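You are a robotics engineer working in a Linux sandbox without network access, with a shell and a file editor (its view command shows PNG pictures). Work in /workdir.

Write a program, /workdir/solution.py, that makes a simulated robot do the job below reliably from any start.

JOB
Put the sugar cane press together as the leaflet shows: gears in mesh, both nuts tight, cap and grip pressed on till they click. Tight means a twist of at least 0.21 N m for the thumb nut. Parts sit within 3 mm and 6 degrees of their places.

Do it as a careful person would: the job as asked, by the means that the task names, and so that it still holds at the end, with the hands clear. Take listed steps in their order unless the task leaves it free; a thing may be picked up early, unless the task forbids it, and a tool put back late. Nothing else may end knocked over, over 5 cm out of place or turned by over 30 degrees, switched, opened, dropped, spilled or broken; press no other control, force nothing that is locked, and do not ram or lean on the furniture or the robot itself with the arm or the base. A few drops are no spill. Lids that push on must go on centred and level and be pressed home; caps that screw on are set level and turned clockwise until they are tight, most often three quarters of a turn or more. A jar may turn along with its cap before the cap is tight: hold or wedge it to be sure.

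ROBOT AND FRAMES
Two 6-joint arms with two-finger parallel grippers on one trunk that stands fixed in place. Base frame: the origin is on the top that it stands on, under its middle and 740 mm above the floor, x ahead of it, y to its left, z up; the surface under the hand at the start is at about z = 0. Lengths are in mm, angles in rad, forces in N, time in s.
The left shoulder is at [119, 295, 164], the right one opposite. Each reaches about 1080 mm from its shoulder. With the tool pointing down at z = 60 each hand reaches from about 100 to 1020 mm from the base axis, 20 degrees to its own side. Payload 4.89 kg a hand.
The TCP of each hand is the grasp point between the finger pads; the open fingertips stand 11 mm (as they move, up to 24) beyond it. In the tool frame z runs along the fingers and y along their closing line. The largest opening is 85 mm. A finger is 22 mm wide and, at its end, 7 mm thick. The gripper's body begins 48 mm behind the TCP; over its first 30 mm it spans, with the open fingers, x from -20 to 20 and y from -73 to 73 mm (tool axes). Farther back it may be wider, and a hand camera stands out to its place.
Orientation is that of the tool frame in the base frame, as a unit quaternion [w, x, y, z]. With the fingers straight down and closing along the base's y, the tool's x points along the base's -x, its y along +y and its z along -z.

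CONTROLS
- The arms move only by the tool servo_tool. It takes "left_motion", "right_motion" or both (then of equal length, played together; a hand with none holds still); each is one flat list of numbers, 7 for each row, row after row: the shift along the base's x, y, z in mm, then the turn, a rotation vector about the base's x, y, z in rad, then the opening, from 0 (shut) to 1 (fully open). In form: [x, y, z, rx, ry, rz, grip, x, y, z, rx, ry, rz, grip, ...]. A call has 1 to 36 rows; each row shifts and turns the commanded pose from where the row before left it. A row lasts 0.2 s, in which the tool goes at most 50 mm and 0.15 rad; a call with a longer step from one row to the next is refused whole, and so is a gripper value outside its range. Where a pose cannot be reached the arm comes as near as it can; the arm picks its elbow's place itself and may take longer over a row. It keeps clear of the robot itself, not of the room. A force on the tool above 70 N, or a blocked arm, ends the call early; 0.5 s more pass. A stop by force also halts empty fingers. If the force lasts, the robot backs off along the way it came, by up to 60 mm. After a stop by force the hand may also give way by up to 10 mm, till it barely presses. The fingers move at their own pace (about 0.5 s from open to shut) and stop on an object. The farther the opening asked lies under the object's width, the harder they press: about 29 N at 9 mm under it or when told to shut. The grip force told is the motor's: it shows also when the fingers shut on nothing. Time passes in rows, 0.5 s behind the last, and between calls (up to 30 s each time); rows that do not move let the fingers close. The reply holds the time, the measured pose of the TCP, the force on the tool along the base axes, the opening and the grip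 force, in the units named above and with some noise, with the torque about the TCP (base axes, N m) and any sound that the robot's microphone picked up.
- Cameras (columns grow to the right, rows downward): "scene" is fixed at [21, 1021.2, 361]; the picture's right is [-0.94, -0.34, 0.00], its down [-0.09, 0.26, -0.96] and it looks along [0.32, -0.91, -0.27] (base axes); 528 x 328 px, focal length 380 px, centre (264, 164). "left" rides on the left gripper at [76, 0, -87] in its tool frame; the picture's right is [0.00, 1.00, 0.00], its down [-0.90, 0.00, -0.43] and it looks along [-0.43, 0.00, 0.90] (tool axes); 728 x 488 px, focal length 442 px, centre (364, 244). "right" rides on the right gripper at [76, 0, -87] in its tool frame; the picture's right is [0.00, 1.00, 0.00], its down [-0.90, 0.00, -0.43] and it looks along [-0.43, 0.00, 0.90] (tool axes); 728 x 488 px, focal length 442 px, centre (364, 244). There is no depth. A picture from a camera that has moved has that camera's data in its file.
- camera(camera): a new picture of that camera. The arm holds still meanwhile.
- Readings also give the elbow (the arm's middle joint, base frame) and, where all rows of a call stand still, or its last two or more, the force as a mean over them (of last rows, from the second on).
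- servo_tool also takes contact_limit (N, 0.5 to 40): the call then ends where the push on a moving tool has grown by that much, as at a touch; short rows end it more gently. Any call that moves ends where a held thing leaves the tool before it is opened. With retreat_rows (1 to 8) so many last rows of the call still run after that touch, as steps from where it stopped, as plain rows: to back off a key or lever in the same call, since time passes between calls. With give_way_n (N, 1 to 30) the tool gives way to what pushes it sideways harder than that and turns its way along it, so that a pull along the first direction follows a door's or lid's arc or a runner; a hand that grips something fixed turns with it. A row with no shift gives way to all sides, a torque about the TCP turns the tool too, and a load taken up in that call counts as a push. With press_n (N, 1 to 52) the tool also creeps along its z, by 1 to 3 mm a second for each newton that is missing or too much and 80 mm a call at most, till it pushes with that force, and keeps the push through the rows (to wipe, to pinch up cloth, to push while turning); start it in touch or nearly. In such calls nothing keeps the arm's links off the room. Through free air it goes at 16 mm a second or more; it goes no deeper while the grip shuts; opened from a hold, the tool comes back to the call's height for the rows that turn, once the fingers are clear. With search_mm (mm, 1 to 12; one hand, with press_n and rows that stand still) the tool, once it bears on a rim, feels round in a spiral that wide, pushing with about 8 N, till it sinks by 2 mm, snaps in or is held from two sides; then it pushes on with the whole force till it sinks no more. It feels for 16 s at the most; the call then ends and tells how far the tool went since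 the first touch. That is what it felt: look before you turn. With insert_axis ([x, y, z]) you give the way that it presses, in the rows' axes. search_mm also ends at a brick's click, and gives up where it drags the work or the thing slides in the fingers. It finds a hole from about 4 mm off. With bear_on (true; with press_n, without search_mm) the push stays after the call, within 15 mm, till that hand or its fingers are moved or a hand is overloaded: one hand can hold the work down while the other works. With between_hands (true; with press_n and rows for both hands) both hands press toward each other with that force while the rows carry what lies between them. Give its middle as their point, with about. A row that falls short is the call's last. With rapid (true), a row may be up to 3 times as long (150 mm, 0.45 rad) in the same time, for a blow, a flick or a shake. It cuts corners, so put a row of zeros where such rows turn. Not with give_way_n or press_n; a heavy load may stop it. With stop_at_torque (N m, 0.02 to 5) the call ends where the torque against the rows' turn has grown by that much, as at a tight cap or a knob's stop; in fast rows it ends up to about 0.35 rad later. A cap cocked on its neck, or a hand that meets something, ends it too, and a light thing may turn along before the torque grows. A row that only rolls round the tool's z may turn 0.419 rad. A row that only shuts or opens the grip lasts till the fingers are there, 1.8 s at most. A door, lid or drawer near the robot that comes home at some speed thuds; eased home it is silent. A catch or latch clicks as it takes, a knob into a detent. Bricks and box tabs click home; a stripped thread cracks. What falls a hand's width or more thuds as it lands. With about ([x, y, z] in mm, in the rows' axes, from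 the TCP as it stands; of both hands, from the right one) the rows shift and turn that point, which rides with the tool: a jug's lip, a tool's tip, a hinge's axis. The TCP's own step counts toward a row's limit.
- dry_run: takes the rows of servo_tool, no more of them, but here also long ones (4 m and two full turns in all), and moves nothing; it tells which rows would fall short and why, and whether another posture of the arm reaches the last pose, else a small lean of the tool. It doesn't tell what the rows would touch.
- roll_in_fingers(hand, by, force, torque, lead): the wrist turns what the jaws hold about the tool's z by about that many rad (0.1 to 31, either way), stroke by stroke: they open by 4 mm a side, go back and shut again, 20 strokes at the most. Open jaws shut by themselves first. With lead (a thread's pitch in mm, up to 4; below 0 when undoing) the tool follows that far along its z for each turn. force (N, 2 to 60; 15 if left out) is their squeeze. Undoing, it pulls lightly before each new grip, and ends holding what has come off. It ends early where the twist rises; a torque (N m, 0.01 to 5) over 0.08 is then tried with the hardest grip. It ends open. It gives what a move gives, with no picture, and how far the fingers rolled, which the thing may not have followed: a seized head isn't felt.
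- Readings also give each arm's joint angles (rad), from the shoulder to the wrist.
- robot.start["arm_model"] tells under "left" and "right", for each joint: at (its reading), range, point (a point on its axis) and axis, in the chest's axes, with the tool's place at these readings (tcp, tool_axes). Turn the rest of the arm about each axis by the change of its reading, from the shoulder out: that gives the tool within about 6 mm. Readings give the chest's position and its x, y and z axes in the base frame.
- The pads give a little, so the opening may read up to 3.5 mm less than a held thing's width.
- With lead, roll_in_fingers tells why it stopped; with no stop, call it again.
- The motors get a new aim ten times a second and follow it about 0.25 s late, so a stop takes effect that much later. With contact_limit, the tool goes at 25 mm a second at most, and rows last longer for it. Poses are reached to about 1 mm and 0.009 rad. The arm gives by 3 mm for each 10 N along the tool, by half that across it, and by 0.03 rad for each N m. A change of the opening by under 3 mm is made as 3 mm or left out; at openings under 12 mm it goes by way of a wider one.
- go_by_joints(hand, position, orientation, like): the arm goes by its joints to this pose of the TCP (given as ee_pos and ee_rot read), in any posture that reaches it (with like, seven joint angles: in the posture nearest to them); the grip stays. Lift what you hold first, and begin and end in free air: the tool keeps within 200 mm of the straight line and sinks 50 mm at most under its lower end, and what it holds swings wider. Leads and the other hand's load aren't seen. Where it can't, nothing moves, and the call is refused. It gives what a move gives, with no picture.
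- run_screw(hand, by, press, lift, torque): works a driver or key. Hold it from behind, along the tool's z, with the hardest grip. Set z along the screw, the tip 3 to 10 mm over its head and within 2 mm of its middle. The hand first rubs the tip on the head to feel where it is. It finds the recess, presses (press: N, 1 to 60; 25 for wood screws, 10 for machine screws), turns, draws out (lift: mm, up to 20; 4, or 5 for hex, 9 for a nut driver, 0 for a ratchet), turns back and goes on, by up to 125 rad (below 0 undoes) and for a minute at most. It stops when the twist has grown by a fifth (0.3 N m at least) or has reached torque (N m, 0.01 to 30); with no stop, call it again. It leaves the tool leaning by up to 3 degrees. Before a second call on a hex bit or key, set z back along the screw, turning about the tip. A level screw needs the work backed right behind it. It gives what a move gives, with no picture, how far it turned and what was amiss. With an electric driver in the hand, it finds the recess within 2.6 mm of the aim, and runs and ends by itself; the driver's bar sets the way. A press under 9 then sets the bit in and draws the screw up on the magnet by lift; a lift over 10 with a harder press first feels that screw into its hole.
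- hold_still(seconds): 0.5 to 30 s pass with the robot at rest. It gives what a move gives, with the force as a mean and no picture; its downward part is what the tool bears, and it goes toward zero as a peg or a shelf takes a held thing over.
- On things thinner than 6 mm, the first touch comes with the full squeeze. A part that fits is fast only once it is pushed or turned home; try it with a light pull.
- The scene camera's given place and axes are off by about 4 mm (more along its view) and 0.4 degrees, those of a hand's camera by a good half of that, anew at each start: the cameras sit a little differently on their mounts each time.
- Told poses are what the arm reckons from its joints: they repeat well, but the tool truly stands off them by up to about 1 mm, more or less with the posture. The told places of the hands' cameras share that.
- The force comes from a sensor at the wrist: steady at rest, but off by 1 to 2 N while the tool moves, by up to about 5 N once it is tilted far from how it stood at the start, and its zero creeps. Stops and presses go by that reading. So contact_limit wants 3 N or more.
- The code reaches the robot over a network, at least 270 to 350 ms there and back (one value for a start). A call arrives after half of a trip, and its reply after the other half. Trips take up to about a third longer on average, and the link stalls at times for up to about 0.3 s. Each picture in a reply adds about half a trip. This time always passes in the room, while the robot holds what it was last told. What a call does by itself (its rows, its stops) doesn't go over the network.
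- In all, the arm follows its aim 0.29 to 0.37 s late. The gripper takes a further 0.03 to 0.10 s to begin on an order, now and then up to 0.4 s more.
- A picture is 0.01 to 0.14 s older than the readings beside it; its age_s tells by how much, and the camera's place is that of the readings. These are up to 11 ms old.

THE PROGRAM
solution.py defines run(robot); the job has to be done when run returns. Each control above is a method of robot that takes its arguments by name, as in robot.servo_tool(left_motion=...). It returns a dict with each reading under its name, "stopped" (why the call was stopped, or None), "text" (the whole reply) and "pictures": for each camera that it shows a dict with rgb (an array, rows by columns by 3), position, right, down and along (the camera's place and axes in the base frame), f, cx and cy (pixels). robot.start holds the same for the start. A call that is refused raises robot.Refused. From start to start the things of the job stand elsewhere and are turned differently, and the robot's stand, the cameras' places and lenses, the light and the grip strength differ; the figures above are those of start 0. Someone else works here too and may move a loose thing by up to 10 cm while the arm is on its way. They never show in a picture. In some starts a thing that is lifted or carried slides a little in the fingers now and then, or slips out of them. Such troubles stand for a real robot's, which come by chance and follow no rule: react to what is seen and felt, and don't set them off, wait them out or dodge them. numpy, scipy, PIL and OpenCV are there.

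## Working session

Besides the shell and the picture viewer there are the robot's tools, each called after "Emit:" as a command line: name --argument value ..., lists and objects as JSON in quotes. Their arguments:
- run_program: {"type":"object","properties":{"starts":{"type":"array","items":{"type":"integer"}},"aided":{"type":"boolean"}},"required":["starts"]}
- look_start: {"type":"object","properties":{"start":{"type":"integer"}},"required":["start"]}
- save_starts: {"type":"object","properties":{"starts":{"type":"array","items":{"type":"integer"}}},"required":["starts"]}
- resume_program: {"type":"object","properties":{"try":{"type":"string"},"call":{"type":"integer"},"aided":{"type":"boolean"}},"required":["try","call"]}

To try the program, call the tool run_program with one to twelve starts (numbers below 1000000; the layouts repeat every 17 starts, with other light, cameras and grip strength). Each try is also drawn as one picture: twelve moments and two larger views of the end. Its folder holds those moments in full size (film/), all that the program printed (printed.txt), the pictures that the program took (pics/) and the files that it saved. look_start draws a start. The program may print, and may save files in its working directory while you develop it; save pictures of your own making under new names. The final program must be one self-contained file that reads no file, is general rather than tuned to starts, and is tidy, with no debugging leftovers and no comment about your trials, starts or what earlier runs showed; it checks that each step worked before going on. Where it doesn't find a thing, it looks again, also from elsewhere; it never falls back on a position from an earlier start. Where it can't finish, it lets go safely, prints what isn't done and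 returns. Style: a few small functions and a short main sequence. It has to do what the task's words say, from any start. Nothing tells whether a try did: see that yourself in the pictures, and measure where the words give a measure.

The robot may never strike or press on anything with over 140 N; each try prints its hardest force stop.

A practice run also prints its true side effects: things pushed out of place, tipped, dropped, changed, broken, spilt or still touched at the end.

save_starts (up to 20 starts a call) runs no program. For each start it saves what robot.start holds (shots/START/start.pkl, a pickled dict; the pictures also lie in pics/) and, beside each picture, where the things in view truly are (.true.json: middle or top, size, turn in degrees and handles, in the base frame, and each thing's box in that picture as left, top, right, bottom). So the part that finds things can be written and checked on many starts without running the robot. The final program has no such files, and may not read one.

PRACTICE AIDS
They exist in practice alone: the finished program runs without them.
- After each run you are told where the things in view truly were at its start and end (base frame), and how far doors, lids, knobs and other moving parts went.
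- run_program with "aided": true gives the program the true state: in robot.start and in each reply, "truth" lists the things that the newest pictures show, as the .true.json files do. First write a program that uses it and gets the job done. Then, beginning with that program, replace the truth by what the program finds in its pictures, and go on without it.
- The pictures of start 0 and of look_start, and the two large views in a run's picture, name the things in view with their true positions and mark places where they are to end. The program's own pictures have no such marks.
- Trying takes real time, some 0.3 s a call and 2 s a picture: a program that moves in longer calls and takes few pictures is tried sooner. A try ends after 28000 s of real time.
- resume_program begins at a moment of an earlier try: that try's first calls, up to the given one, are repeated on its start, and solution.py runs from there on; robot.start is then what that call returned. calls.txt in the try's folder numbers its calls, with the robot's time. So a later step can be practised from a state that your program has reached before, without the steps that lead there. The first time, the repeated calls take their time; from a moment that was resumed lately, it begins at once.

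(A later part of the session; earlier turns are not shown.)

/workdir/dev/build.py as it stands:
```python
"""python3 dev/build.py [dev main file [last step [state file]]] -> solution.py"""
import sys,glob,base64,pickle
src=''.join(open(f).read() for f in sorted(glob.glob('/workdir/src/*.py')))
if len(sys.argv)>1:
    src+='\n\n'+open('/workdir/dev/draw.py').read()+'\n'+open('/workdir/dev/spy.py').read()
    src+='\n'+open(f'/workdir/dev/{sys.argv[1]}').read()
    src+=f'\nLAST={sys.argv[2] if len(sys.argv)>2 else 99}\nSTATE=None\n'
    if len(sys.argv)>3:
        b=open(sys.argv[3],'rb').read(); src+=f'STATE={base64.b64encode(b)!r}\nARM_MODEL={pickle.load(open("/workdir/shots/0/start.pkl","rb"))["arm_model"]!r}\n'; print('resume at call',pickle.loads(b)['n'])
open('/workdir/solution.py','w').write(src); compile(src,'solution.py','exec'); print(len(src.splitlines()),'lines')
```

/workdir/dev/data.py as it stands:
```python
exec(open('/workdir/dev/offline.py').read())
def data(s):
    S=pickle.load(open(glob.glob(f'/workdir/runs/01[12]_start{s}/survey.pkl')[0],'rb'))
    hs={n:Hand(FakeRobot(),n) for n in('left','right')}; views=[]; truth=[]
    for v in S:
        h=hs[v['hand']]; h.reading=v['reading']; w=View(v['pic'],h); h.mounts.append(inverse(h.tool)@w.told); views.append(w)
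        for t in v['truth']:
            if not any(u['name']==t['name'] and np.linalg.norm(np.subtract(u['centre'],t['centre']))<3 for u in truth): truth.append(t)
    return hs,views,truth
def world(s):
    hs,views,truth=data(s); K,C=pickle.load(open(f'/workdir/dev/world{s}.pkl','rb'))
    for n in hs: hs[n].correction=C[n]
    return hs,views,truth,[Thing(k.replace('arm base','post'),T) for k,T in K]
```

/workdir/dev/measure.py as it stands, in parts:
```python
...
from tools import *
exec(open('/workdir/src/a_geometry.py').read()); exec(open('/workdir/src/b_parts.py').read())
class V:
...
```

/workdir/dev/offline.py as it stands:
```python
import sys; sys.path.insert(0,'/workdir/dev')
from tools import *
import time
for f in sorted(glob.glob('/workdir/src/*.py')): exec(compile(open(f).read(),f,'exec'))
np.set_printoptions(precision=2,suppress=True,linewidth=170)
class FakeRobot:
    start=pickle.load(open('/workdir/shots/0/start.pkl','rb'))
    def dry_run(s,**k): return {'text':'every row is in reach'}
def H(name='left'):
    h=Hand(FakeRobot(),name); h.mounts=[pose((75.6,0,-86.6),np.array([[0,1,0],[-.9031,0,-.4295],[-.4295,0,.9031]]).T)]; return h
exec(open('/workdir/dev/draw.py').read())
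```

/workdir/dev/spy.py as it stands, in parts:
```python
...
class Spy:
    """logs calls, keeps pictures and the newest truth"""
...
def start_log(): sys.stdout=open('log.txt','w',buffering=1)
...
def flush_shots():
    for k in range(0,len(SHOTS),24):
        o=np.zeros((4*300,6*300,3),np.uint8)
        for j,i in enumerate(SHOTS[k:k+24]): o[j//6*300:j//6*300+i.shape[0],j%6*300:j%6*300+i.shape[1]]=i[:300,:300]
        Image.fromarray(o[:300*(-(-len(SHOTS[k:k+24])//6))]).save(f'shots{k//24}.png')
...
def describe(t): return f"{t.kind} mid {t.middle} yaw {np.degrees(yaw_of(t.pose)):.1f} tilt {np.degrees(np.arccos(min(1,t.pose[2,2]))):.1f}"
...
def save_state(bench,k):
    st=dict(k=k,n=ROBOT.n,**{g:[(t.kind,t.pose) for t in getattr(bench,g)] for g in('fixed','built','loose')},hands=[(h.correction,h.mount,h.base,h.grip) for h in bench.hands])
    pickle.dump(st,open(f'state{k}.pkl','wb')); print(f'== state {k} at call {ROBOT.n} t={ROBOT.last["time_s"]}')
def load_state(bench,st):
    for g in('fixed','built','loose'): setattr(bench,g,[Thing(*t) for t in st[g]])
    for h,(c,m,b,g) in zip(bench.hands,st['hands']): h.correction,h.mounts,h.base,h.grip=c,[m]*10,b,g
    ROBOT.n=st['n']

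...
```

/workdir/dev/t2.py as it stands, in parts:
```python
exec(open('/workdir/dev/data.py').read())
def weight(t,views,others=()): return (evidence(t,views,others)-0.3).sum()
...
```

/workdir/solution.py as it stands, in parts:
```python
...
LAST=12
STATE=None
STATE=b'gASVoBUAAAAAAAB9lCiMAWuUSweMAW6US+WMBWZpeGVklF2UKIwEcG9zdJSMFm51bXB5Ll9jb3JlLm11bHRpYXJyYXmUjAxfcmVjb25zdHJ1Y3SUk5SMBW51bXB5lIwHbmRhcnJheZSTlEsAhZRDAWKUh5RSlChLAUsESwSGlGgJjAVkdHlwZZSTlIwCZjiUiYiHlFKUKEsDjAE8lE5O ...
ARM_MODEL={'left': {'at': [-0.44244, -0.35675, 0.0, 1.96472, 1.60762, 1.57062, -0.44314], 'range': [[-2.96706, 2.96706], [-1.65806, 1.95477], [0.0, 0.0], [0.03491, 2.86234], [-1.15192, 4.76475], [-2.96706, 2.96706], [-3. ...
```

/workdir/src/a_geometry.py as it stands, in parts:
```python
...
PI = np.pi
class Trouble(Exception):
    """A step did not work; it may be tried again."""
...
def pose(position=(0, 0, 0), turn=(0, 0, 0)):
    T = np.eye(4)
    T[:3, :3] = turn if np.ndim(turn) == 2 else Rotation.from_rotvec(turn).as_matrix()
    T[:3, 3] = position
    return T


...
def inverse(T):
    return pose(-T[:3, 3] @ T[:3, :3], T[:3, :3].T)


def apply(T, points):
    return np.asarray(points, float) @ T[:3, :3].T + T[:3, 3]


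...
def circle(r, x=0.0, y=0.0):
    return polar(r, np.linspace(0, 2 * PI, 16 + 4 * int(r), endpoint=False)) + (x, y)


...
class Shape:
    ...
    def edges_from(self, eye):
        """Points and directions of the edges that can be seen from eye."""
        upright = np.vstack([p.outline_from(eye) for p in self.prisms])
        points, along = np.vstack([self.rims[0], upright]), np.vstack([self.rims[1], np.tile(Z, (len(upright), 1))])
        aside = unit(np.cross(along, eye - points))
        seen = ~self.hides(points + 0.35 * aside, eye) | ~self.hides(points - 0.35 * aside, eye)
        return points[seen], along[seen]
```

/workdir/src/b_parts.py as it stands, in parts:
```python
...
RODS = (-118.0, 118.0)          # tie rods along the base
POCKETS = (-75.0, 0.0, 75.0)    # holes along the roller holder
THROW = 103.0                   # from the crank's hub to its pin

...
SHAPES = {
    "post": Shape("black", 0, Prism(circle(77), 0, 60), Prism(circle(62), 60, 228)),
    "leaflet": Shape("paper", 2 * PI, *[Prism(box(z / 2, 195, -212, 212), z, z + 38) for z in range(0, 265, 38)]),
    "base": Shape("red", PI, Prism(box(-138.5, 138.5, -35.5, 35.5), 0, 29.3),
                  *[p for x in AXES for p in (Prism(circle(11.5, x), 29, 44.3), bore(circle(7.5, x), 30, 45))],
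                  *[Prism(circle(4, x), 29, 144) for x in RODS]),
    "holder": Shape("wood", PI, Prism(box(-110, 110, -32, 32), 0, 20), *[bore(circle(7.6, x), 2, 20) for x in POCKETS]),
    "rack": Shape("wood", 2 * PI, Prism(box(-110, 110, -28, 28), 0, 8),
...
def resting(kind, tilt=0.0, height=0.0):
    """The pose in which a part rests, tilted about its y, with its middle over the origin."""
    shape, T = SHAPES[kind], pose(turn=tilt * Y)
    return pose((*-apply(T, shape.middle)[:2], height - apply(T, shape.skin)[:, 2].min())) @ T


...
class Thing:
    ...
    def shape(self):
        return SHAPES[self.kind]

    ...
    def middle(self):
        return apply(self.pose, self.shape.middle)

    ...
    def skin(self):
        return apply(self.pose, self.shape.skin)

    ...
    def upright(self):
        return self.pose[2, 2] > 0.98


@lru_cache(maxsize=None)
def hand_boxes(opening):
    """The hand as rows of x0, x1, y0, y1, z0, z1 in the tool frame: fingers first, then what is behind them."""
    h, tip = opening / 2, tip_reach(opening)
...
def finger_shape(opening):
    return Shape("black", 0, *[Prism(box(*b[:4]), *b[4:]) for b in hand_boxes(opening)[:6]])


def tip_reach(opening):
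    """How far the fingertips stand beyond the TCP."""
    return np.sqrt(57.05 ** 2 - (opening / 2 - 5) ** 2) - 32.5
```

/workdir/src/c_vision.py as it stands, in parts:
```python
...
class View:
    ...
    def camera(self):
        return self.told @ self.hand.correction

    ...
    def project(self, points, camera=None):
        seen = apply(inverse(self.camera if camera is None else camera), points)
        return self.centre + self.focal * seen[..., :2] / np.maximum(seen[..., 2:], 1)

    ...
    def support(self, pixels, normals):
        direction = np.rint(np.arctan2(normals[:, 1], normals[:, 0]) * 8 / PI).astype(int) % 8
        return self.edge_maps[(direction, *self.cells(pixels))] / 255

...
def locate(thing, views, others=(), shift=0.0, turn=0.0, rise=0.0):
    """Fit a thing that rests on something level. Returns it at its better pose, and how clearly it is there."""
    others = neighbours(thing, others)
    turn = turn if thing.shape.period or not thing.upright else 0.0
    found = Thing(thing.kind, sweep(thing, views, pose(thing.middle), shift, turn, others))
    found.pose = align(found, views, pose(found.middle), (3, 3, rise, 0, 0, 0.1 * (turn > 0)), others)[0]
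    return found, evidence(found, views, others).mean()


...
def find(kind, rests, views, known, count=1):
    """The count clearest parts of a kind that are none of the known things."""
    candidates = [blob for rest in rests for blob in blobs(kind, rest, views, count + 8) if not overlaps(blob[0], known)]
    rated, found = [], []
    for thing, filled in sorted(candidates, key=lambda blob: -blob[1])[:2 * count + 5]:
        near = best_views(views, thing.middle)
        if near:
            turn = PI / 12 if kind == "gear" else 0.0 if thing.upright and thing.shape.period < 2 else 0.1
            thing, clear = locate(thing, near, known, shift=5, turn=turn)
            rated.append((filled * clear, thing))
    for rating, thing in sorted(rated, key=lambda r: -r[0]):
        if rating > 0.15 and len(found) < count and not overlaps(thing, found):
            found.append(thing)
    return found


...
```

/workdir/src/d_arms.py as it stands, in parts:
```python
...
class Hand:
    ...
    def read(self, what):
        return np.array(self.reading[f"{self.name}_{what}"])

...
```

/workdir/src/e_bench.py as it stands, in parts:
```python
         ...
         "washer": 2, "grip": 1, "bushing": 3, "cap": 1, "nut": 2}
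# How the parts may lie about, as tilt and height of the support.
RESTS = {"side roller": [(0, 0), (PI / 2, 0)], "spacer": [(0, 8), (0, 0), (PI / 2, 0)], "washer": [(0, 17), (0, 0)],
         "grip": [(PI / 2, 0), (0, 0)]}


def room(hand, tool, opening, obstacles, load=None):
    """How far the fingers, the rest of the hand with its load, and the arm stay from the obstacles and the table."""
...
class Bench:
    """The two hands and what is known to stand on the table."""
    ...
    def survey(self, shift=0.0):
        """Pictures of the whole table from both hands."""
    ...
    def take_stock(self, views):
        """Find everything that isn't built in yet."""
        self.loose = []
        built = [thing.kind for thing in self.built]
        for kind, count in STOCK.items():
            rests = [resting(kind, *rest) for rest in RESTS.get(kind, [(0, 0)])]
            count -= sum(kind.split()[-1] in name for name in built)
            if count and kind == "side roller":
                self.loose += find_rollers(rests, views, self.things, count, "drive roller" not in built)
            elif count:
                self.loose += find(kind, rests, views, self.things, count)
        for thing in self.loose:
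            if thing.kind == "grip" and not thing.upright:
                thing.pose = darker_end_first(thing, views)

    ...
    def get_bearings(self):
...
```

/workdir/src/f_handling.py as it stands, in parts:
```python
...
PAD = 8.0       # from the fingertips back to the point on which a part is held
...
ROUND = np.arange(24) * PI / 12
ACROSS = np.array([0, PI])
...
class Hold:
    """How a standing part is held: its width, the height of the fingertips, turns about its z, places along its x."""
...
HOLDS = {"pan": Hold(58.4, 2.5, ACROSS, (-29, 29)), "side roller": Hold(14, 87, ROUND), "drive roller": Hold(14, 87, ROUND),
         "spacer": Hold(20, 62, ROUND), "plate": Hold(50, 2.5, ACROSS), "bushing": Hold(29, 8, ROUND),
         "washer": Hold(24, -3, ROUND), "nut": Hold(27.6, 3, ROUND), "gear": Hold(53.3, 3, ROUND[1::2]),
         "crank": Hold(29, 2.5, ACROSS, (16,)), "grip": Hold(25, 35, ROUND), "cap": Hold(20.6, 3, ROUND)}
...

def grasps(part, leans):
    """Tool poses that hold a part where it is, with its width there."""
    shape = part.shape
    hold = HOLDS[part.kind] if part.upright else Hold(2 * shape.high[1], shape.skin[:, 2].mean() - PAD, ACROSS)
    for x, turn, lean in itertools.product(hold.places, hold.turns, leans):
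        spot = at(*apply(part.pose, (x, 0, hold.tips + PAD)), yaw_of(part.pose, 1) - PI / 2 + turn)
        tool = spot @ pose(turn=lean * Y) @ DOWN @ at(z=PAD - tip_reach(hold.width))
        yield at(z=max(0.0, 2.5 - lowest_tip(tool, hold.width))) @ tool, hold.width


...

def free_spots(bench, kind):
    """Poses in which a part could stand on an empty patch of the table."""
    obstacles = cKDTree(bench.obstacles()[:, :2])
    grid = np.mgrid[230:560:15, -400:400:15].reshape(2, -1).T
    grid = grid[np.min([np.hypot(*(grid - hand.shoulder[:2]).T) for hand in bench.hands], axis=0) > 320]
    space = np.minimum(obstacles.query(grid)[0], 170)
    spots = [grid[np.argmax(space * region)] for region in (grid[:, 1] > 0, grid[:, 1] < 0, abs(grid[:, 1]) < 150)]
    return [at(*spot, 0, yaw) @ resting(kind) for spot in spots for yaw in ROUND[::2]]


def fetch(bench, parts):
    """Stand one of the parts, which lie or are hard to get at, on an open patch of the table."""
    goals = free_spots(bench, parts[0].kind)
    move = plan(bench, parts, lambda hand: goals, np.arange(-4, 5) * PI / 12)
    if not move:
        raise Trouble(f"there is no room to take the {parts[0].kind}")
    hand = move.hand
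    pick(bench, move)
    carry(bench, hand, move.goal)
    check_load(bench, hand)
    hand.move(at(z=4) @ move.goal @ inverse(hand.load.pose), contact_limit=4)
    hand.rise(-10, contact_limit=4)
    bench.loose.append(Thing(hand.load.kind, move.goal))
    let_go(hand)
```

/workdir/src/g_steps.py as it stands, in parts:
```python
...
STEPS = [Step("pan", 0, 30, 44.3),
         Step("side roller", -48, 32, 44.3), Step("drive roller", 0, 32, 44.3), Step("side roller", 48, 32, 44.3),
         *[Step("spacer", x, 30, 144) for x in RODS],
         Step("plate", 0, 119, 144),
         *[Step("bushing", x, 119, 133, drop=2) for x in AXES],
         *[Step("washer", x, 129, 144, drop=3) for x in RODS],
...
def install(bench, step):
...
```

View /workdir/pics/m.png

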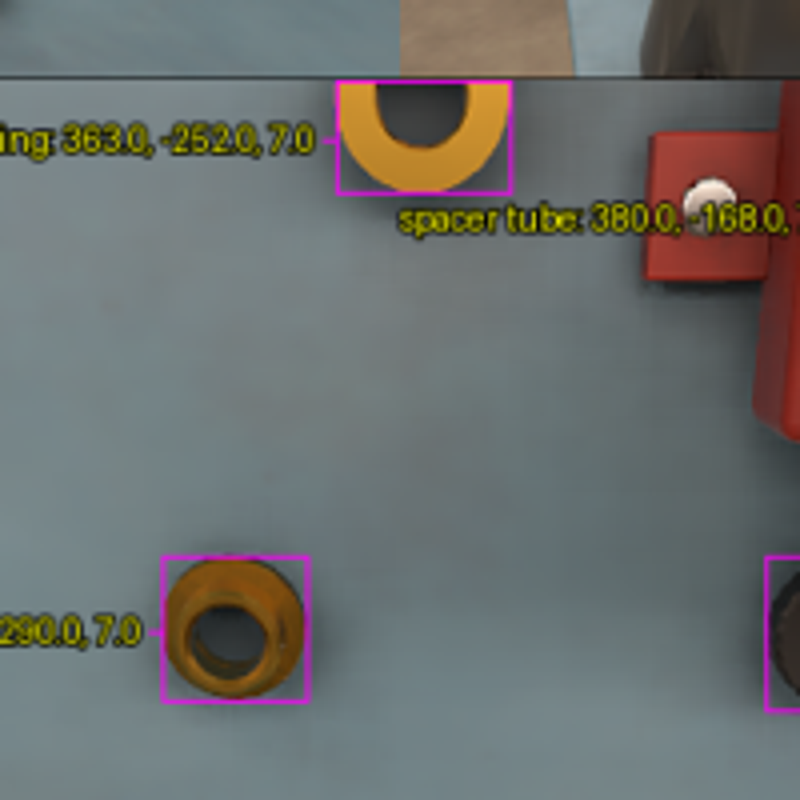

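```bash
cd /workdir
python3 - <<'E'
import re
p='/workdir/src/e_bench.py'; s=open(p).read()
s=s.replace('''# How the parts may lie about, as tilt and height of the support.
RESTS = {"side roller": [(0, 0), (PI / 2, 0)], "spacer": [(0, 8), (0, 0), (PI / 2, 0)], "washer": [(0, 17), (0, 0)],
         "grip": [(PI / 2, 0), (0, 0)]}
''','''# How the parts may lie about, as tilt and height of the support.
STANDING, LYING, UPSIDE_DOWN = (0, 0), (PI / 2, 0), (PI, 0)
RESTS = {"side roller": [STANDING, LYING], "spacer": [(0, 8), STANDING, LYING], "washer": [(0, 17), STANDING],
         "grip": [STANDING, LYING, UPSIDE_DOWN], "bushing": [STANDING, (1.16, 0), UPSIDE_DOWN],
         "cap": [STANDING, LYING, UPSIDE_DOWN], "nut": [STANDING, LYING]}
''').replace("RESTS.get(kind, [(0, 0)])","RESTS.get(kind, [STANDING])").replace('if thing.kind == "grip" and not thing.upright:','if thing.kind == "grip" and thing.lying:')
open(p,'w').write(s)
p='/workdir/src/b_parts.py'; s=open(p).read()
s=s.replace('''        return self.pose[2, 2] > 0.98
''','''        return self.pose[2, 2] > 0.98

    @property
    def lying(self):
        return abs(self.pose[2, 2]) < 0.7
''').replace('POCKETS = (-75.0, 0.0, 75.0)    # holes along the roller holder\n','').replace("for x in POCKETS","for x in (-75, 0, 75)")
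open(p,'w').write(s)
p='/workdir/src/c_vision.py'; s=open(p).read()
s=s.replace("turn = turn if thing.shape.period or not thing.upright else 0.0","turn = turn if thing.shape.period or thing.lying else 0.0")
s=s.replace('0.0 if thing.upright and thing.shape.period < 2 else 0.1','0.1 if thing.lying or thing.shape.period > 2 else 0.0')
open(p,'w').write(s)
p='/workdir/src/f_handling.py'; s=open(p).read()
s=s.replace('''    shape = part.shape
    hold = HOLDS[part.kind] if part.upright else Hold(2 * shape.high[1], shape.skin[:, 2].mean() - PAD, ACROSS)
''','''    hold = HOLDS[part.kind] if part.upright else hold_for_fallen(part)
''')
s=s.replace('''def grasps(part, leans):''','''def hold_for_fallen(part):
    if part.kind == "bushing":
        return Hold(29, 12 - PAD, ACROSS) if part.lying else Hold(20.2, -4 - PAD, ROUND)
    height = part.shape.skin[:, 2].mean() if part.lying else min(12, part.shape.middle[2])
    return Hold(2 * part.shape.high[1], height - PAD, ACROSS if part.lying else ROUND)


def grasps(part, leans):''')
s=s.replace('''def free_spots(bench, kind):
    """Poses in which a part could stand on an empty patch of the table."""''','''def free_spots(bench, rest):
    """Poses in which a part could rest like this on an empty patch of the table."""''').replace("@ resting(kind) for spot in spots","@ rest for spot in spots")
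s=s.replace('''    goals = free_spots(bench, parts[0].kind)
''','''    parts = [part for part in parts if part.pose[2, 2] > -0.7] or parts
    goals = free_spots(bench, resting(parts[0].kind, 0 if parts[0].pose[2, 2] > -0.7 else PI / 2))
''')
open(p,'w').write(s)
E
cat > dev/main1.py <<'E'
def run(robot):
    global ROBOT
    start_log(); ROBOT=robot=Spy(robot); robot.keep=True
    if STATE: robot.start.setdefault('arm_model',ARM_MODEL)
    bench=Bench(robot); first=0
    try:
        if STATE:
            st=pickle.loads(base64.b64decode(STATE)); load_state(bench,st); first=st['k']
        else:
            bench.get_bearings()
            for t in bench.loose: print(describe(t))
        for k,step in list(enumerate(STEPS))[first:LAST]:
            save_state(bench,k); print('STEP',k,step)
            do(bench,step)
        save_state(bench,LAST)
    except Exception: traceback.print_exc(file=sys.stdout)
    flush_shots(); pickle.dump(robot.pics,open('pics.pkl','wb'))
E
cat >> src/g_steps.py <<'E'


def do(bench, step):
    """Carry out a step; after any trouble, see where everything is now and try again."""
    for shift in (0, 40, -40, 20, -20, 0):
        try:
            return install(bench, step)
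        except Trouble as trouble:
            print(f"{step.kind}: {trouble}")
        for hand in bench.hands:
            if hand.load and hand.opening < 3:
                hand.load = None
        bench.take_stock(bench.survey(shift))
        for t in bench.loose: print(describe(t))
    raise Trouble(f"the {step.kind} could not be put in its place")
E
python3 dev/build.py main1.py 12 runs/013_start1/state7.pkl
```

```text
resume at call 229
1169 lines
```

Emit:
resume_program --try "013_start1" --call 229 --aided true

```text
start 1: the program ran to its end; ended at 815 s after 150 calls; force stops 0; side effects: none; picture: runs/015_start1/film.png
truly, at the start (base frame, mm): juice pan middle [372.0, -337.0, 8.0], turned 2.0 degrees; side roller middle [407.0, 462.0, 58.0], turned 68.0 degrees; drive roller middle [541.0, -191.0, 67.0], turned 145.0 degrees; side roller middle [578.0, 261.0, 58.0], turned 145.0 degrees; spacer tube middle [413.0, 269.0, 52.0], turned -87.0 degrees; spacer tube middle [416.0, 209.0, 52.0], turned -87.0 degrees; top plate middle [550.0, -395.0, 5.0], turned -82.0 degrees; bronze bushing middle [455.0, -253.0, 7.0], turned 133.0 degrees; bronze bushing middle [363.0, -252.0, 7.0], turned -85.0 degrees; bronze bushing middle [155.0, -338.0, 7.0], turned -147.0 degrees; gear wheel middle [510.0, -77.0, 7.0], turned -97.0 degrees; press crank middle [201.0, -196.0, 20.0], turned 30.0 degrees; thumb nut middle [472.0, 76.0, 7.0], turned 131.0 degrees; thumb nut middle [456.0, -169.0, 7.0], turned 174.0 degrees; crank grip middle [359.0, -481.0, 13.0], turned 177.0 degrees; shaft cap middle [464.0, 28.0, 8.0], turned -166.0 degrees
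truly, at the end (base frame, mm): juice pan middle [363.0, -49.0, 38.0], turned -90.0 degrees; side roller middle [380.0, -2.0, 90.0], turned -9.0 degrees; drive roller middle [380.0, -50.0, 99.0], turned -149.0 degrees; side roller middle [380.0, -98.0, 90.0], turned 61.0 degrees; spacer tube middle [380.0, 69.0, 74.0], turned -56.0 degrees; spacer tube middle [380.0, -168.0, 74.0], turned -117.0 degrees; washer middle [380.0, -168.0, 130.0], turned -131.0 degrees; top plate middle [380.0, -50.0, 124.0], turned 90.0 degrees; bronze bushing middle [380.0, -2.0, 126.0], turned -135.0 degrees; bronze bushing middle [380.0, -50.0, 126.0], turned -103.0 degrees; bronze bushing middle [380.0, -98.0, 126.0], turned -74.0 degrees; gear wheel middle [510.0, -77.0, 7.0], turned -97.0 degrees; press crank middle [201.0, -196.0, 20.0], turned 30.0 degrees; thumb nut middle [456.0, -169.0, 7.0], turned 174.0 degrees; crank grip middle [359.0, -481.0, 13.0], turned 177.0 degrees; leaflet middle [714.0, -50.0, 133.0], turned -90.0 degrees
```

```bash
cd /workdir && cat runs/015_start1/log.txt | cut -c1-230
```

```text
== state 7 at call 229 t=533.8
STEP 7 Step(kind='bushing', x=-48.0, z=119, entry=133, drop=2, yaw=0.0)
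  #230 plan right bushing mid [ 453.77 -251.84    7.  ] yaw 0.0 tilt 0.0 from [428.17   0.4   31.75   0.     0.     0.09] room [30.   29.74 50.99] to [380.05  -0.56 150.75] [ 0.    0.   -0.91] room [ 9.64 30.   94.33]
  #233 locate[pick] bushing mid [ 454.88 -250.93    7.  ] yaw 0.0 tilt 0.0 moved [1.12 0.91 0.  ] clear 0.69 true [455.0, -253.0, 7.0] yaw 133.0 tilt 0
  #238 locate[pick] bushing mid [ 455.   -250.85    7.  ] yaw 0.0 tilt 0.0 moved [0.12 0.08 0.  ] clear 0.71 true [455.0, -253.0, 7.0] yaw 133.0 tilt 0
  #243 align[check_load] bushing mid [379.8   -0.19 172.1 ] yaw 89.8 tilt 0.5 shift [ 0.02  0.   -1.49] turn [-0.   -0.44 -0.  ] clear 0.49 true [380.0, -2.0, 172.0] yaw -135.0 tilt 0
   #246 t=571.1 servo_tool right {'contact_limit': 7} pos=[380.0, -0.8, 152.0] F=[0.8, -0.3, 1.4] M=[0.03, 0.1, 0.0] open=28.1 | touch | []
   above seat [-0.04 -0.5   3.09]
  #249 locate[install] bushing mid [378.99  -0.82 126.66] yaw 89.8 tilt 0.0 moved [-1.06 -0.26  0.66] clear 0.75 true [380.0, -2.0, 126.0] yaw -135.0 tilt 0
== state 8 at call 249 t=575.0
STEP 8 Step(kind='bushing', x=0.0, z=119, entry=133, drop=2, yaw=0.0)
  #250 plan right bushing mid [ 362.81 -252.58    7.  ] yaw 0.0 tilt 0.0 from [346.01   0.51  31.75   0.     0.    -0.68] room [30.   15.24 36.73] to [379.89 -48.56 150.75] [0.   0.   0.06] room [ 6.7  22.84 86.76]
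  #253 locate[pick] bushing mid [ 362.09 -250.25    7.  ] yaw 0.0 tilt 0.0 moved [-0.71  2.33  0.  ] clear 0.70 true [363.0, -252.0, 7.0] yaw -85.0 tilt 0
  #256 locate[pick] bushing mid [ 362.17 -250.27    7.  ] yaw 0.0 tilt 0.0 moved [ 0.08 -0.02  0.  ] clear 0.70 true [363.0, -252.0, 7.0] yaw -85.0 tilt 0
  #262 align[check_load] bushing mid [380.07 -48.62 187.1 ] yaw -15.3 tilt 0.5 shift [-0.29 -0.    0.51] turn [-0.   -0.49 -0.  ] clear 0.47 true [380.0, -50.0, 188.0] yaw -102.0 tilt 0
   #264 t=604.5 servo_tool right {'contact_limit': 7} pos=[380.5, -48.6, 152.0] F=[-0.1, -0.6, 0.8] M=[0.02, -0.02, -0.01] open=28.4 | touch | []
   above seat [0.76 0.08 0.39]
  #267 locate[install] bushing mid [379.46 -47.65 126.28] yaw -15.2 tilt 0.0 moved [-0.43  0.91  0.28] clear 0.71 true [380.0, -49.0, 126.0] yaw -103.0 tilt 0
== state 9 at call 267 t=608.4
STEP 9 Step(kind='bushing', x=48.0, z=119, entry=133, drop=2, yaw=0.0)
  plan: none ['bushing mid [ 155.38 -336.55    7.  ] yaw 0.0 tilt 0.0']
   #268 dry_run: right hand would fall short: row 5, 6, 7, 8, 9, 10 (row 5: the arm would meet the robot's body; short by 7.0 mm and 0.017 rad; another posture of the arm reaches the last pose)
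   #269 dry_run: right hand would fall short: row 5, 6, 7, 8, 9, 10 (row 5: the arm would meet the robot's body; short by 7.0 mm and 0.017 rad; another posture of the arm reaches the last pose)
   #270 dry_run: right hand would fall short: row 6, 7, 8, 9, 10 (row 6: the arm would meet the robot's body; short by 54.0 mm and 0.0 rad; another posture of the arm reaches the last pose)
   #271 dry_run: right hand would fall short: row 5, 6, 7, 8, 9, 10 (row 5: the arm would meet the robot's body; short by 7.0 mm and 0.017 rad; another posture of the arm reaches the last pose)
   #272 dry_run: right hand would fall short: row 5, 6, 7, 8, 9, 10 (row 5: the arm would meet the robot's body; short by 7.0 mm and 0.017 rad; another posture of the arm reaches the last pose)
   #273 dry_run: right hand would fall short: row 5, 6, 7, 8, 9, 10 (row 5: the arm would meet the robot's body; short by 7.0 mm and 0.017 rad; another posture of the arm reaches the last pose)
   #274 dry_run: right hand would fall short: row 6, 7, 8, 9, 10 (row 6: the arm would meet the robot's body; short by 54.0 mm and 0.0 rad; another posture of the arm reaches the last pose)
   #275 dry_run: right hand would fall short: row 6, 7, 8, 9, 10 (row 6: the arm would meet the robot's body; short by 54.0 mm and 0.0 rad; another posture of the arm reaches the last pose)
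   #276 dry_run: right hand would fall short: row 6, 7, 8, 9 (row 6: the arm would meet the robot's body; short by 54.0 mm and 0.0 rad; another posture of the arm reaches the last pose)
   #277 dry_run: right hand would fall short: row 6, 7, 8, 9, 10 (row 6: the arm would meet the robot's body; short by 54.0 mm and 0.0 rad; another posture of the arm reaches the last pose)
   #278 dry_run: right hand would fall short: row 5, 6, 7, 8, 9, 10, 21, 22, 23 (row 5: the arm would meet the robot's body; short by 7.0 mm and 0.017 rad; no clear posture reaches the last pose from here; it does with the tool tu
   #279 dry_run: right hand would fall short: row 5, 6, 7, 8, 9, 10, 21, 22, 23 (row 5: the arm would meet the robot's body; short by 7.0 mm and 0.017 rad; no clear posture reaches the last pose from here; it does with the tool tu
  #280 plan right bushing mid [ 155.38 -336.55    7.  ] yaw 0.0 tilt 0.0 from [307.57   0.6   27.14  -0.61  -0.35  -0.27] room [30.   27.77 52.26] to [ 556.14 -400.     27.14] [-0.71  0.   -0.12] room [30.   30.   88.39]
  #283 locate[pick] bushing mid [ 155.04 -336.04    7.  ] yaw 0.0 tilt 0.0 moved [-0.35  0.51  0.  ] clear 0.83 true [155.0, -338.0, 7.0] yaw -147.0 tilt 0
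  #291 locate[pick] bushing mid [ 155. -336.    7.] yaw 0.0 tilt 0.0 moved [-0.03  0.05  0.  ] clear 0.84 true [155.0, -338.0, 7.0] yaw -147.0 tilt 0
  #295 align[check_load] bushing mid [ 545.02 -399.73   20.31] yaw -30.0 tilt 1.2 shift [0.5 0.  0.8] turn [-0.   -1.38 -0.05] clear 0.52 true [545.0, -400.0, 21.0] yaw -177.0 tilt 0
   #297 t=660.2 servo_tool right {'contact_limit': 4} pos=[556.4, -400.0, 26.5] F=[0.3, 0.4, 2.3] M=[-0.03, -0.12, 0.01] open=28.9 | touch | []
  #300 plan right bushing mid [ 545. -400.    7.] yaw -30.0 tilt 0.0 from [485.41   0.04  31.75   0.    -0.     0.02] room [ 30.  30. 138.] to [379.73 -96.56 150.75] [ 0.    0.   -1.08] room [ 9.64 30.   94.33]
  #303 locate[pick] bushing mid [ 544.49 -399.05    7.  ] yaw -30.0 tilt 0.0 moved [-0.51  0.95  0.  ] clear 0.71 true [544.0, -400.0, 7.0] yaw -177.0 tilt 0
  #306 locate[pick] bushing mid [ 544.39 -398.81    7.  ] yaw -30.0 tilt 0.0 moved [-0.1   0.24  0.  ] clear 0.70 true [544.0, -400.0, 7.0] yaw -177.0 tilt 0
  #315 align[check_load] bushing mid [379.82 -95.86 170.33] yaw 74.8 tilt 0.2 shift [-0.33 -0.   -0.22] turn [-0.   -0.5   0.01] clear 0.45 true [380.0, -97.0, 170.0] yaw -73.0 tilt 0
   #320 t=702.7 servo_tool right {'contact_limit': 7} pos=[379.5, -97.6, 152.1] F=[0.1, -0.5, 1.1] M=[0.09, -0.01, 0.01] open=28.1 | touch | []
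   above seat [-0.17 -0.57  1.42]
  #323 locate[install] bushing mid [378.73 -96.74 126.81] yaw 74.8 tilt 0.0 moved [-1.   -0.18  0.81] clear 0.78 true [380.0, -98.0, 126.0] yaw -74.0 tilt 0
== state 10 at call 323 t=706.6
STEP 10 Step(kind='washer', x=-118.0, z=129, entry=144, drop=3, yaw=0.0)
  #325 plan left washer mid [408.31 378.51  18.  ] yaw 0.0 tilt 0.0 from [350.77  -0.12  38.12   0.     0.     0.27] room [  5.49  30.   138.  ] to [380.85  67.57 150.12] [ 0.   -0.   -0.02] room [  8.31  30.   109.14]
  #328 locate[pick] washer mid [408.6 378.8  18. ] yaw 0.0 tilt 0.0 moved [0.29 0.29 0.  ] clear 0.69 true [407.0, 379.0, 18.0] yaw -87.0 tilt 0
  #336 locate[pick] washer mid [408.54 378.85  18.  ] yaw 0.0 tilt 0.0 moved [-0.07  0.05  0.  ] clear 0.72 true [407.0, 379.0, 18.0] yaw -87.0 tilt 0
  #341 align[check_load] washer mid [381.86  67.09 157.14] yaw -30.2 tilt 3.2 shift [-1.47  0.    2.12] turn [-0.   -3.24 -0.05] clear 0.56 true [380.0, 69.0, 159.0] yaw -117.0 tilt 1
   #349 t=754.5 servo_tool left {'contact_limit': 7} pos=[379.5, 69.0, 164.0] F=[-0.3, 0.4, 0.2] M=[-0.1, -0.04, -0.01] open=24.0 | touch | []
   above seat [-0.67  1.06 12.33]
   #350 t=765.0 servo_tool left {'press_n': 10, 'search_mm': 4} pos=[372.4, 70.6, 155.2] F=[1.1, 0.2, 1.9] M=[-0.07, 0.09, 0.0] open=23.5 | stopped in row 1 (left hand): it sank and bears again, or is held from two sides; the comm
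   #351 t=766.5 servo_tool left {'contact_limit': 7} pos=[372.4, 70.6, 155.1] F=[0.6, 0.3, 1.2] M=[-0.07, 0.07, 0.0] open=23.5 | touch | []
   above seat [-7.87  2.67  3.43]
  #354 locate[install] washer mid [380.85  67.57 130.  ] yaw -30.0 tilt 0.0 moved [0. 0. 0.] clear 0.23 true [371.0, 72.0, 138.0] yaw -114.0 tilt 48
== state 11 at call 354 t=770.3
STEP 11 Step(kind='washer', x=118.0, z=129, entry=144, drop=3, yaw=0.0)
  #355 plan left washer mid [411.03 328.55  18.  ] yaw 0.0 tilt 0.0 from [362.74  -0.25  38.12   0.     0.     0.12] room [  7.31  30.   138.  ] to [ 380.71 -168.43  150.12] [ 0.   -0.   -0.08] room [  8.31  30.   109.13]
  #358 locate[pick] washer mid [411.34 328.94  18.  ] yaw 0.0 tilt 0.0 moved [0.32 0.39 0.  ] clear 0.67 true [410.0, 329.0, 18.0] yaw -87.0 tilt 0
  #366 locate[pick] washer mid [411.16 328.87  18.  ] yaw 0.0 tilt 0.0 moved [-0.18 -0.07  0.  ] clear 0.71 true [410.0, 329.0, 18.0] yaw -87.0 tilt 0
  #371 align[check_load] washer mid [ 381.51 -169.33  156.71] yaw -45.0 tilt 1.2 shift [-1.08 -0.    1.54] turn [-0.   -1.58 -0.06] clear 0.55 true [381.0, -167.0, 158.0] yaw -132.0 tilt 2
   #376 t=810.2 servo_tool left {'contact_limit': 7} pos=[380.0, -168.8, 153.4] F=[-0.3, -0.4, 1.5] M=[0.0, -0.03, -0.01] open=24.0 | touch | []
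   above seat [ 0.08 -1.25  1.45]
  #379 locate[install] washer mid [ 380.13 -168.13  130.7 ] yaw -45.0 tilt 0.0 moved [-0.58  0.3   0.7 ] clear 0.75 true [380.0, -168.0, 130.0] yaw -131.0 tilt 0
== state 12 at call 379 t=814.0
```

View /workdir/runs/015_start1/shots0.png

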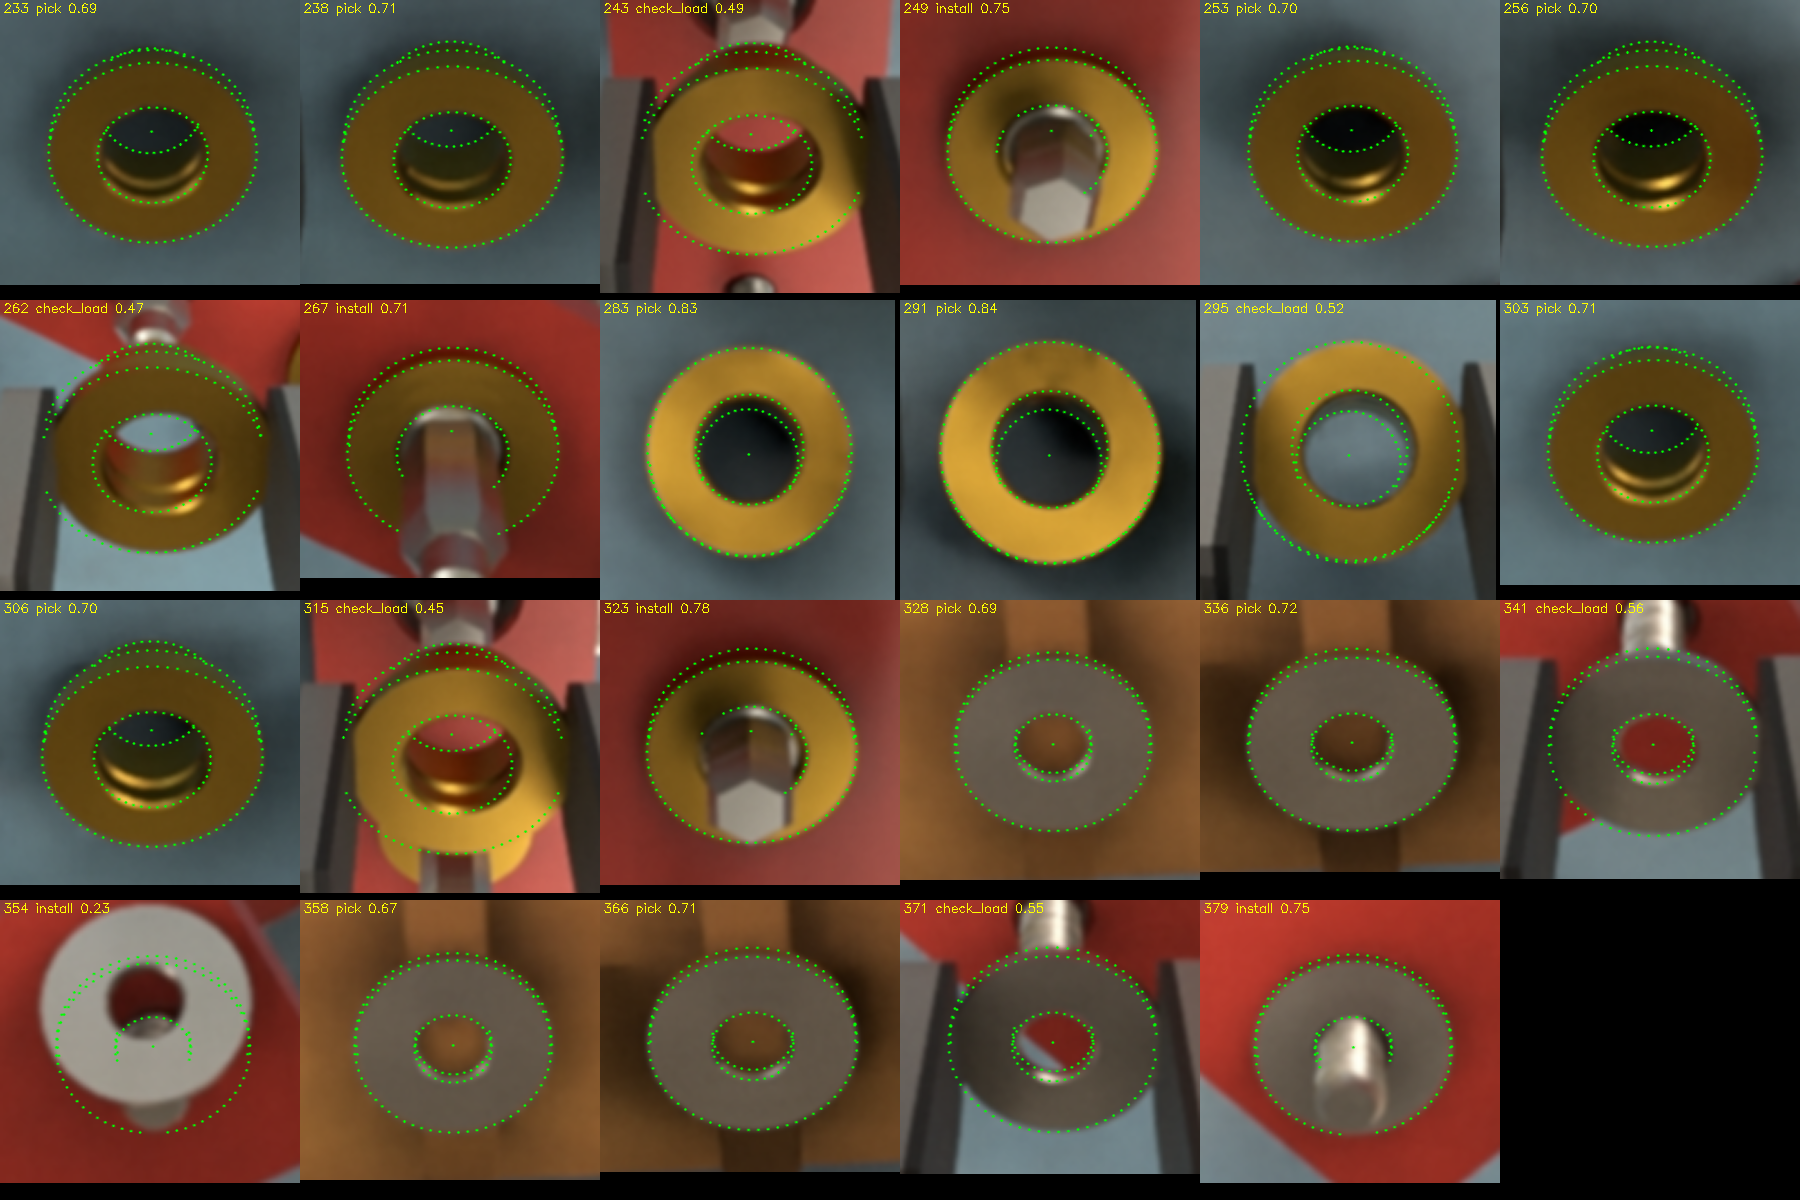

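```bash
cd /workdir && cat > dev/f1.py <<'E'
exec(open('/workdir/dev/data.py').read())
ims=[]
for s in (1,4,7):
    hs,views,truth,things=world(s)
    for v in (views[12],views[16]):
        t=Thing('finger',v.tool); SHAPES['finger']=finger_shape(v.opening)
        eye=apply(inverse(v.tool),v.camera[:3,3]); p,_=SHAPES['finger'].edges_from(eye); uv=v.project(apply(v.tool,p))
        for x0 in (130,480):
            y0=300;k=3
            im=cv2.resize(np.uint8(np.clip(v.image[y0:y0+130,x0:x0+120]*1.5,0,255)),None,fx=k,fy=k,interpolation=cv2.INTER_CUBIC)
            for u in uv: cv2.circle(im,tuple(np.round(((u-(x0,y0)+.5)*k-.5)*16).astype(int)),11,(0,255,0),-1,cv2.LINE_AA,4)
            ims.append(im)
        print(s,v.hand.name,v.opening,v.focal)
Image.fromarray(np.vstack([np.hstack(ims[i:i+4]) for i in (0,4,8)])).save('/workdir/pics/m.png')
E
python3 dev/f1.py
```

```text
1 right 85 442.1
1 left 85 442.1
4 right 85 442.1
4 left 85 442.1
7 right 85 442.1
7 left 85 442.1
```

View /workdir/pics/m.png

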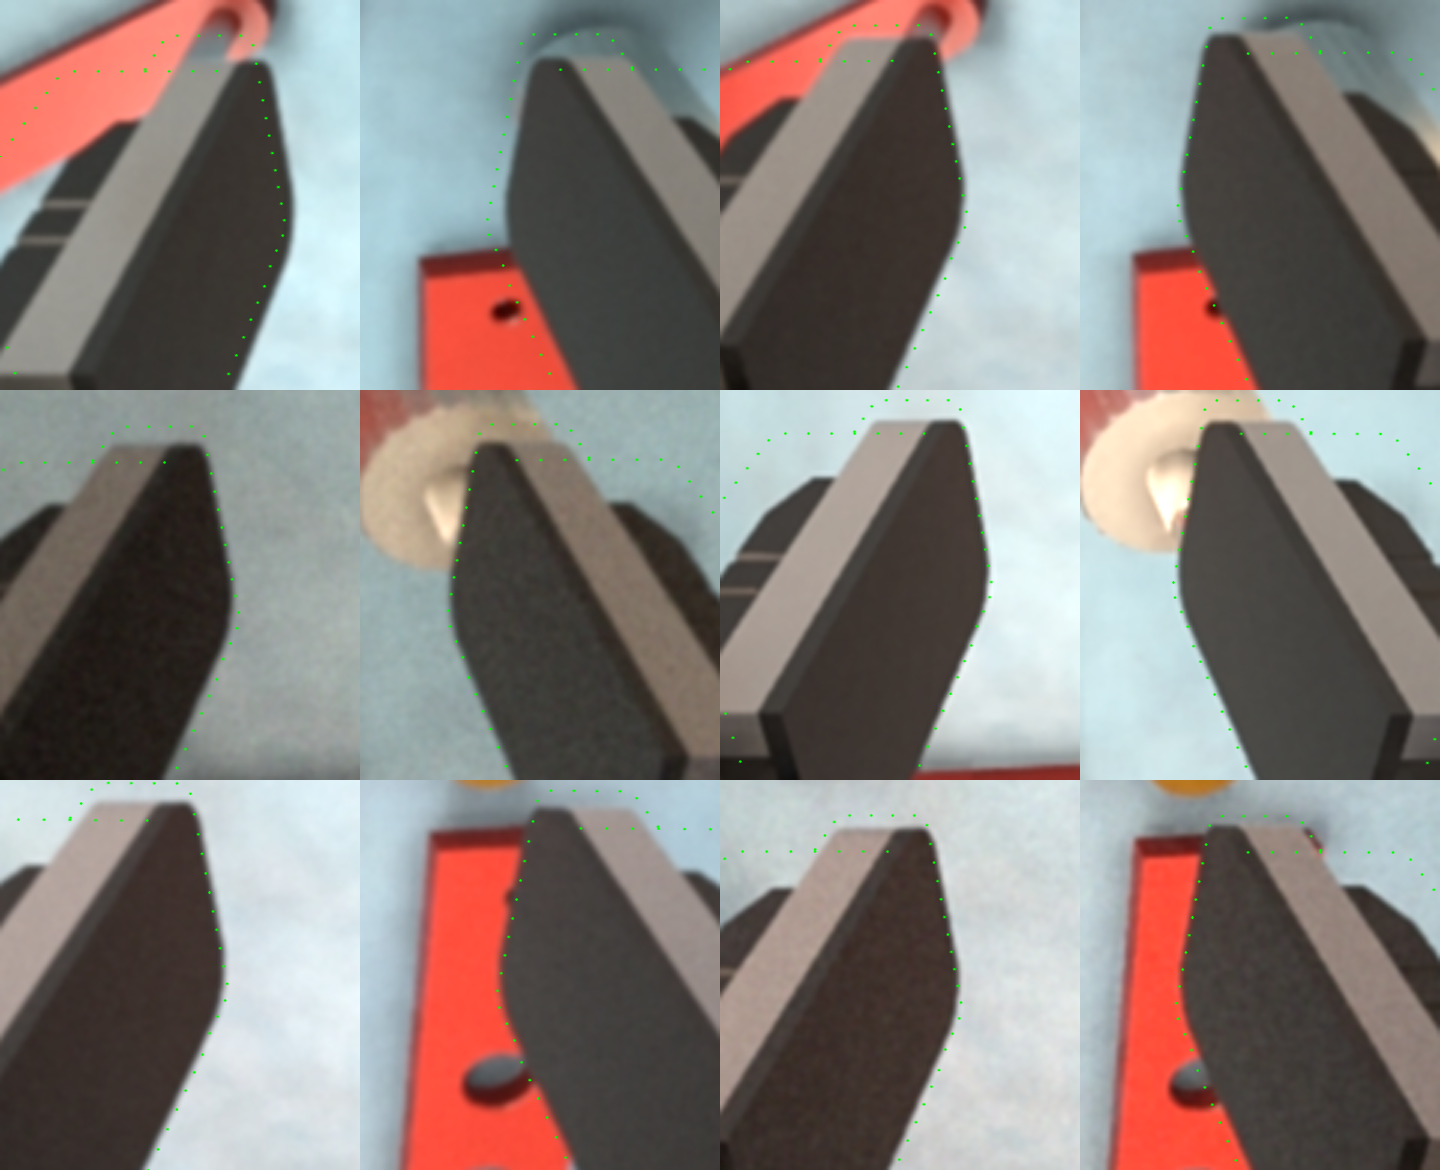

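```bash
cd /workdir && cat > dev/f2.py <<'E'
exec(open('/workdir/dev/data.py').read())
K=20; xs=np.arange(-16,16,1/K); zs=np.arange(16,-32,-1/K); XX,ZZ=np.meshgrid(xs,zs)
acc={1:[],-1:[]}; pts=[]
for s in [0,1,2,3,4,5,6,7,8,9,10,11,13,14,15]:
    hs,views,truth,things=world(s)
    for h in hs.values():
        vs=[v for v in views if v.hand is h]; med=np.median([v.image for v in vs],axis=0).astype(np.float32); v=vs[-1]
        for side in (1,-1):
            P=np.stack([XX,np.full_like(XX,side*42.5),ZZ],-1); uv=np.float32(v.project(apply(v.tool,P.reshape(-1,3))).reshape(*XX.shape,2))
            im=cv2.remap(med,uv[...,0],uv[...,1],cv2.INTER_CUBIC); acc[side].append(im)
            g=np.log(im.mean(2)+20); row=[]
            for x in (-9.5,-8,-6,-3,0,3,6,8,9.5):
                c=g[20:240,int((x+16)*K)]; d=-np.diff(cv2.GaussianBlur(c,(0,0),4).ravel()); row.append(zs[20+d.argmax()])
            for z in (5,0,-5,-10):
                c=g[int((16-z)*K),40:180]; d=-np.diff(cv2.GaussianBlur(c,(0,0),4).ravel()); row.append(xs[40+d.argmax()])
            pts.append(row)
pts=np.array(pts); print(np.median(pts,0),pts.std(0),sep='\n'); print(pts[::2].mean(0)-pts[1::2].mean(0))
out=np.hstack([np.uint8(np.clip(np.mean(acc[s],0)*2,0,255)) for s in (1,-1)]).copy()
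for k in range(2):
    for x in range(-15,16,5): cv2.line(out,(k*len(xs)+(x+16)*K,0),(k*len(xs)+(x+16)*K,len(zs)),(0,160,0),1)
for z in range(-30,16,5): cv2.line(out,(0,(16-z)*K),(2*len(xs),(16-z)*K),(0,160,0),1); cv2.putText(out,str(z),(2,(16-z)*K-3),0,.5,(255,255,0))
Image.fromarray(out).save('/workdir/pics/m.png'); print(tip_reach(85))
E
python3 dev/f2.py
```

```text
[  9.15  10.07  10.67  10.57  10.62  10.62  10.57  10.25   9.05 -10.65 -10.62 -10.67 -10.72]
[1.54 1.41 1.25 1.28 1.28 1.28 1.24 1.05 0.87 0.92 0.99 1.01 0.96]
[ 0.19 -0.17  0.11  0.06  0.09  0.15  0.1   0.16  0.16  0.16  0.22  0.07  0.18]
10.493633249587084/workdir/dev/f2.py:11: RuntimeWarning: invalid value encountered in log
  g=np.log(im.mean(2)+20); row=[]
```

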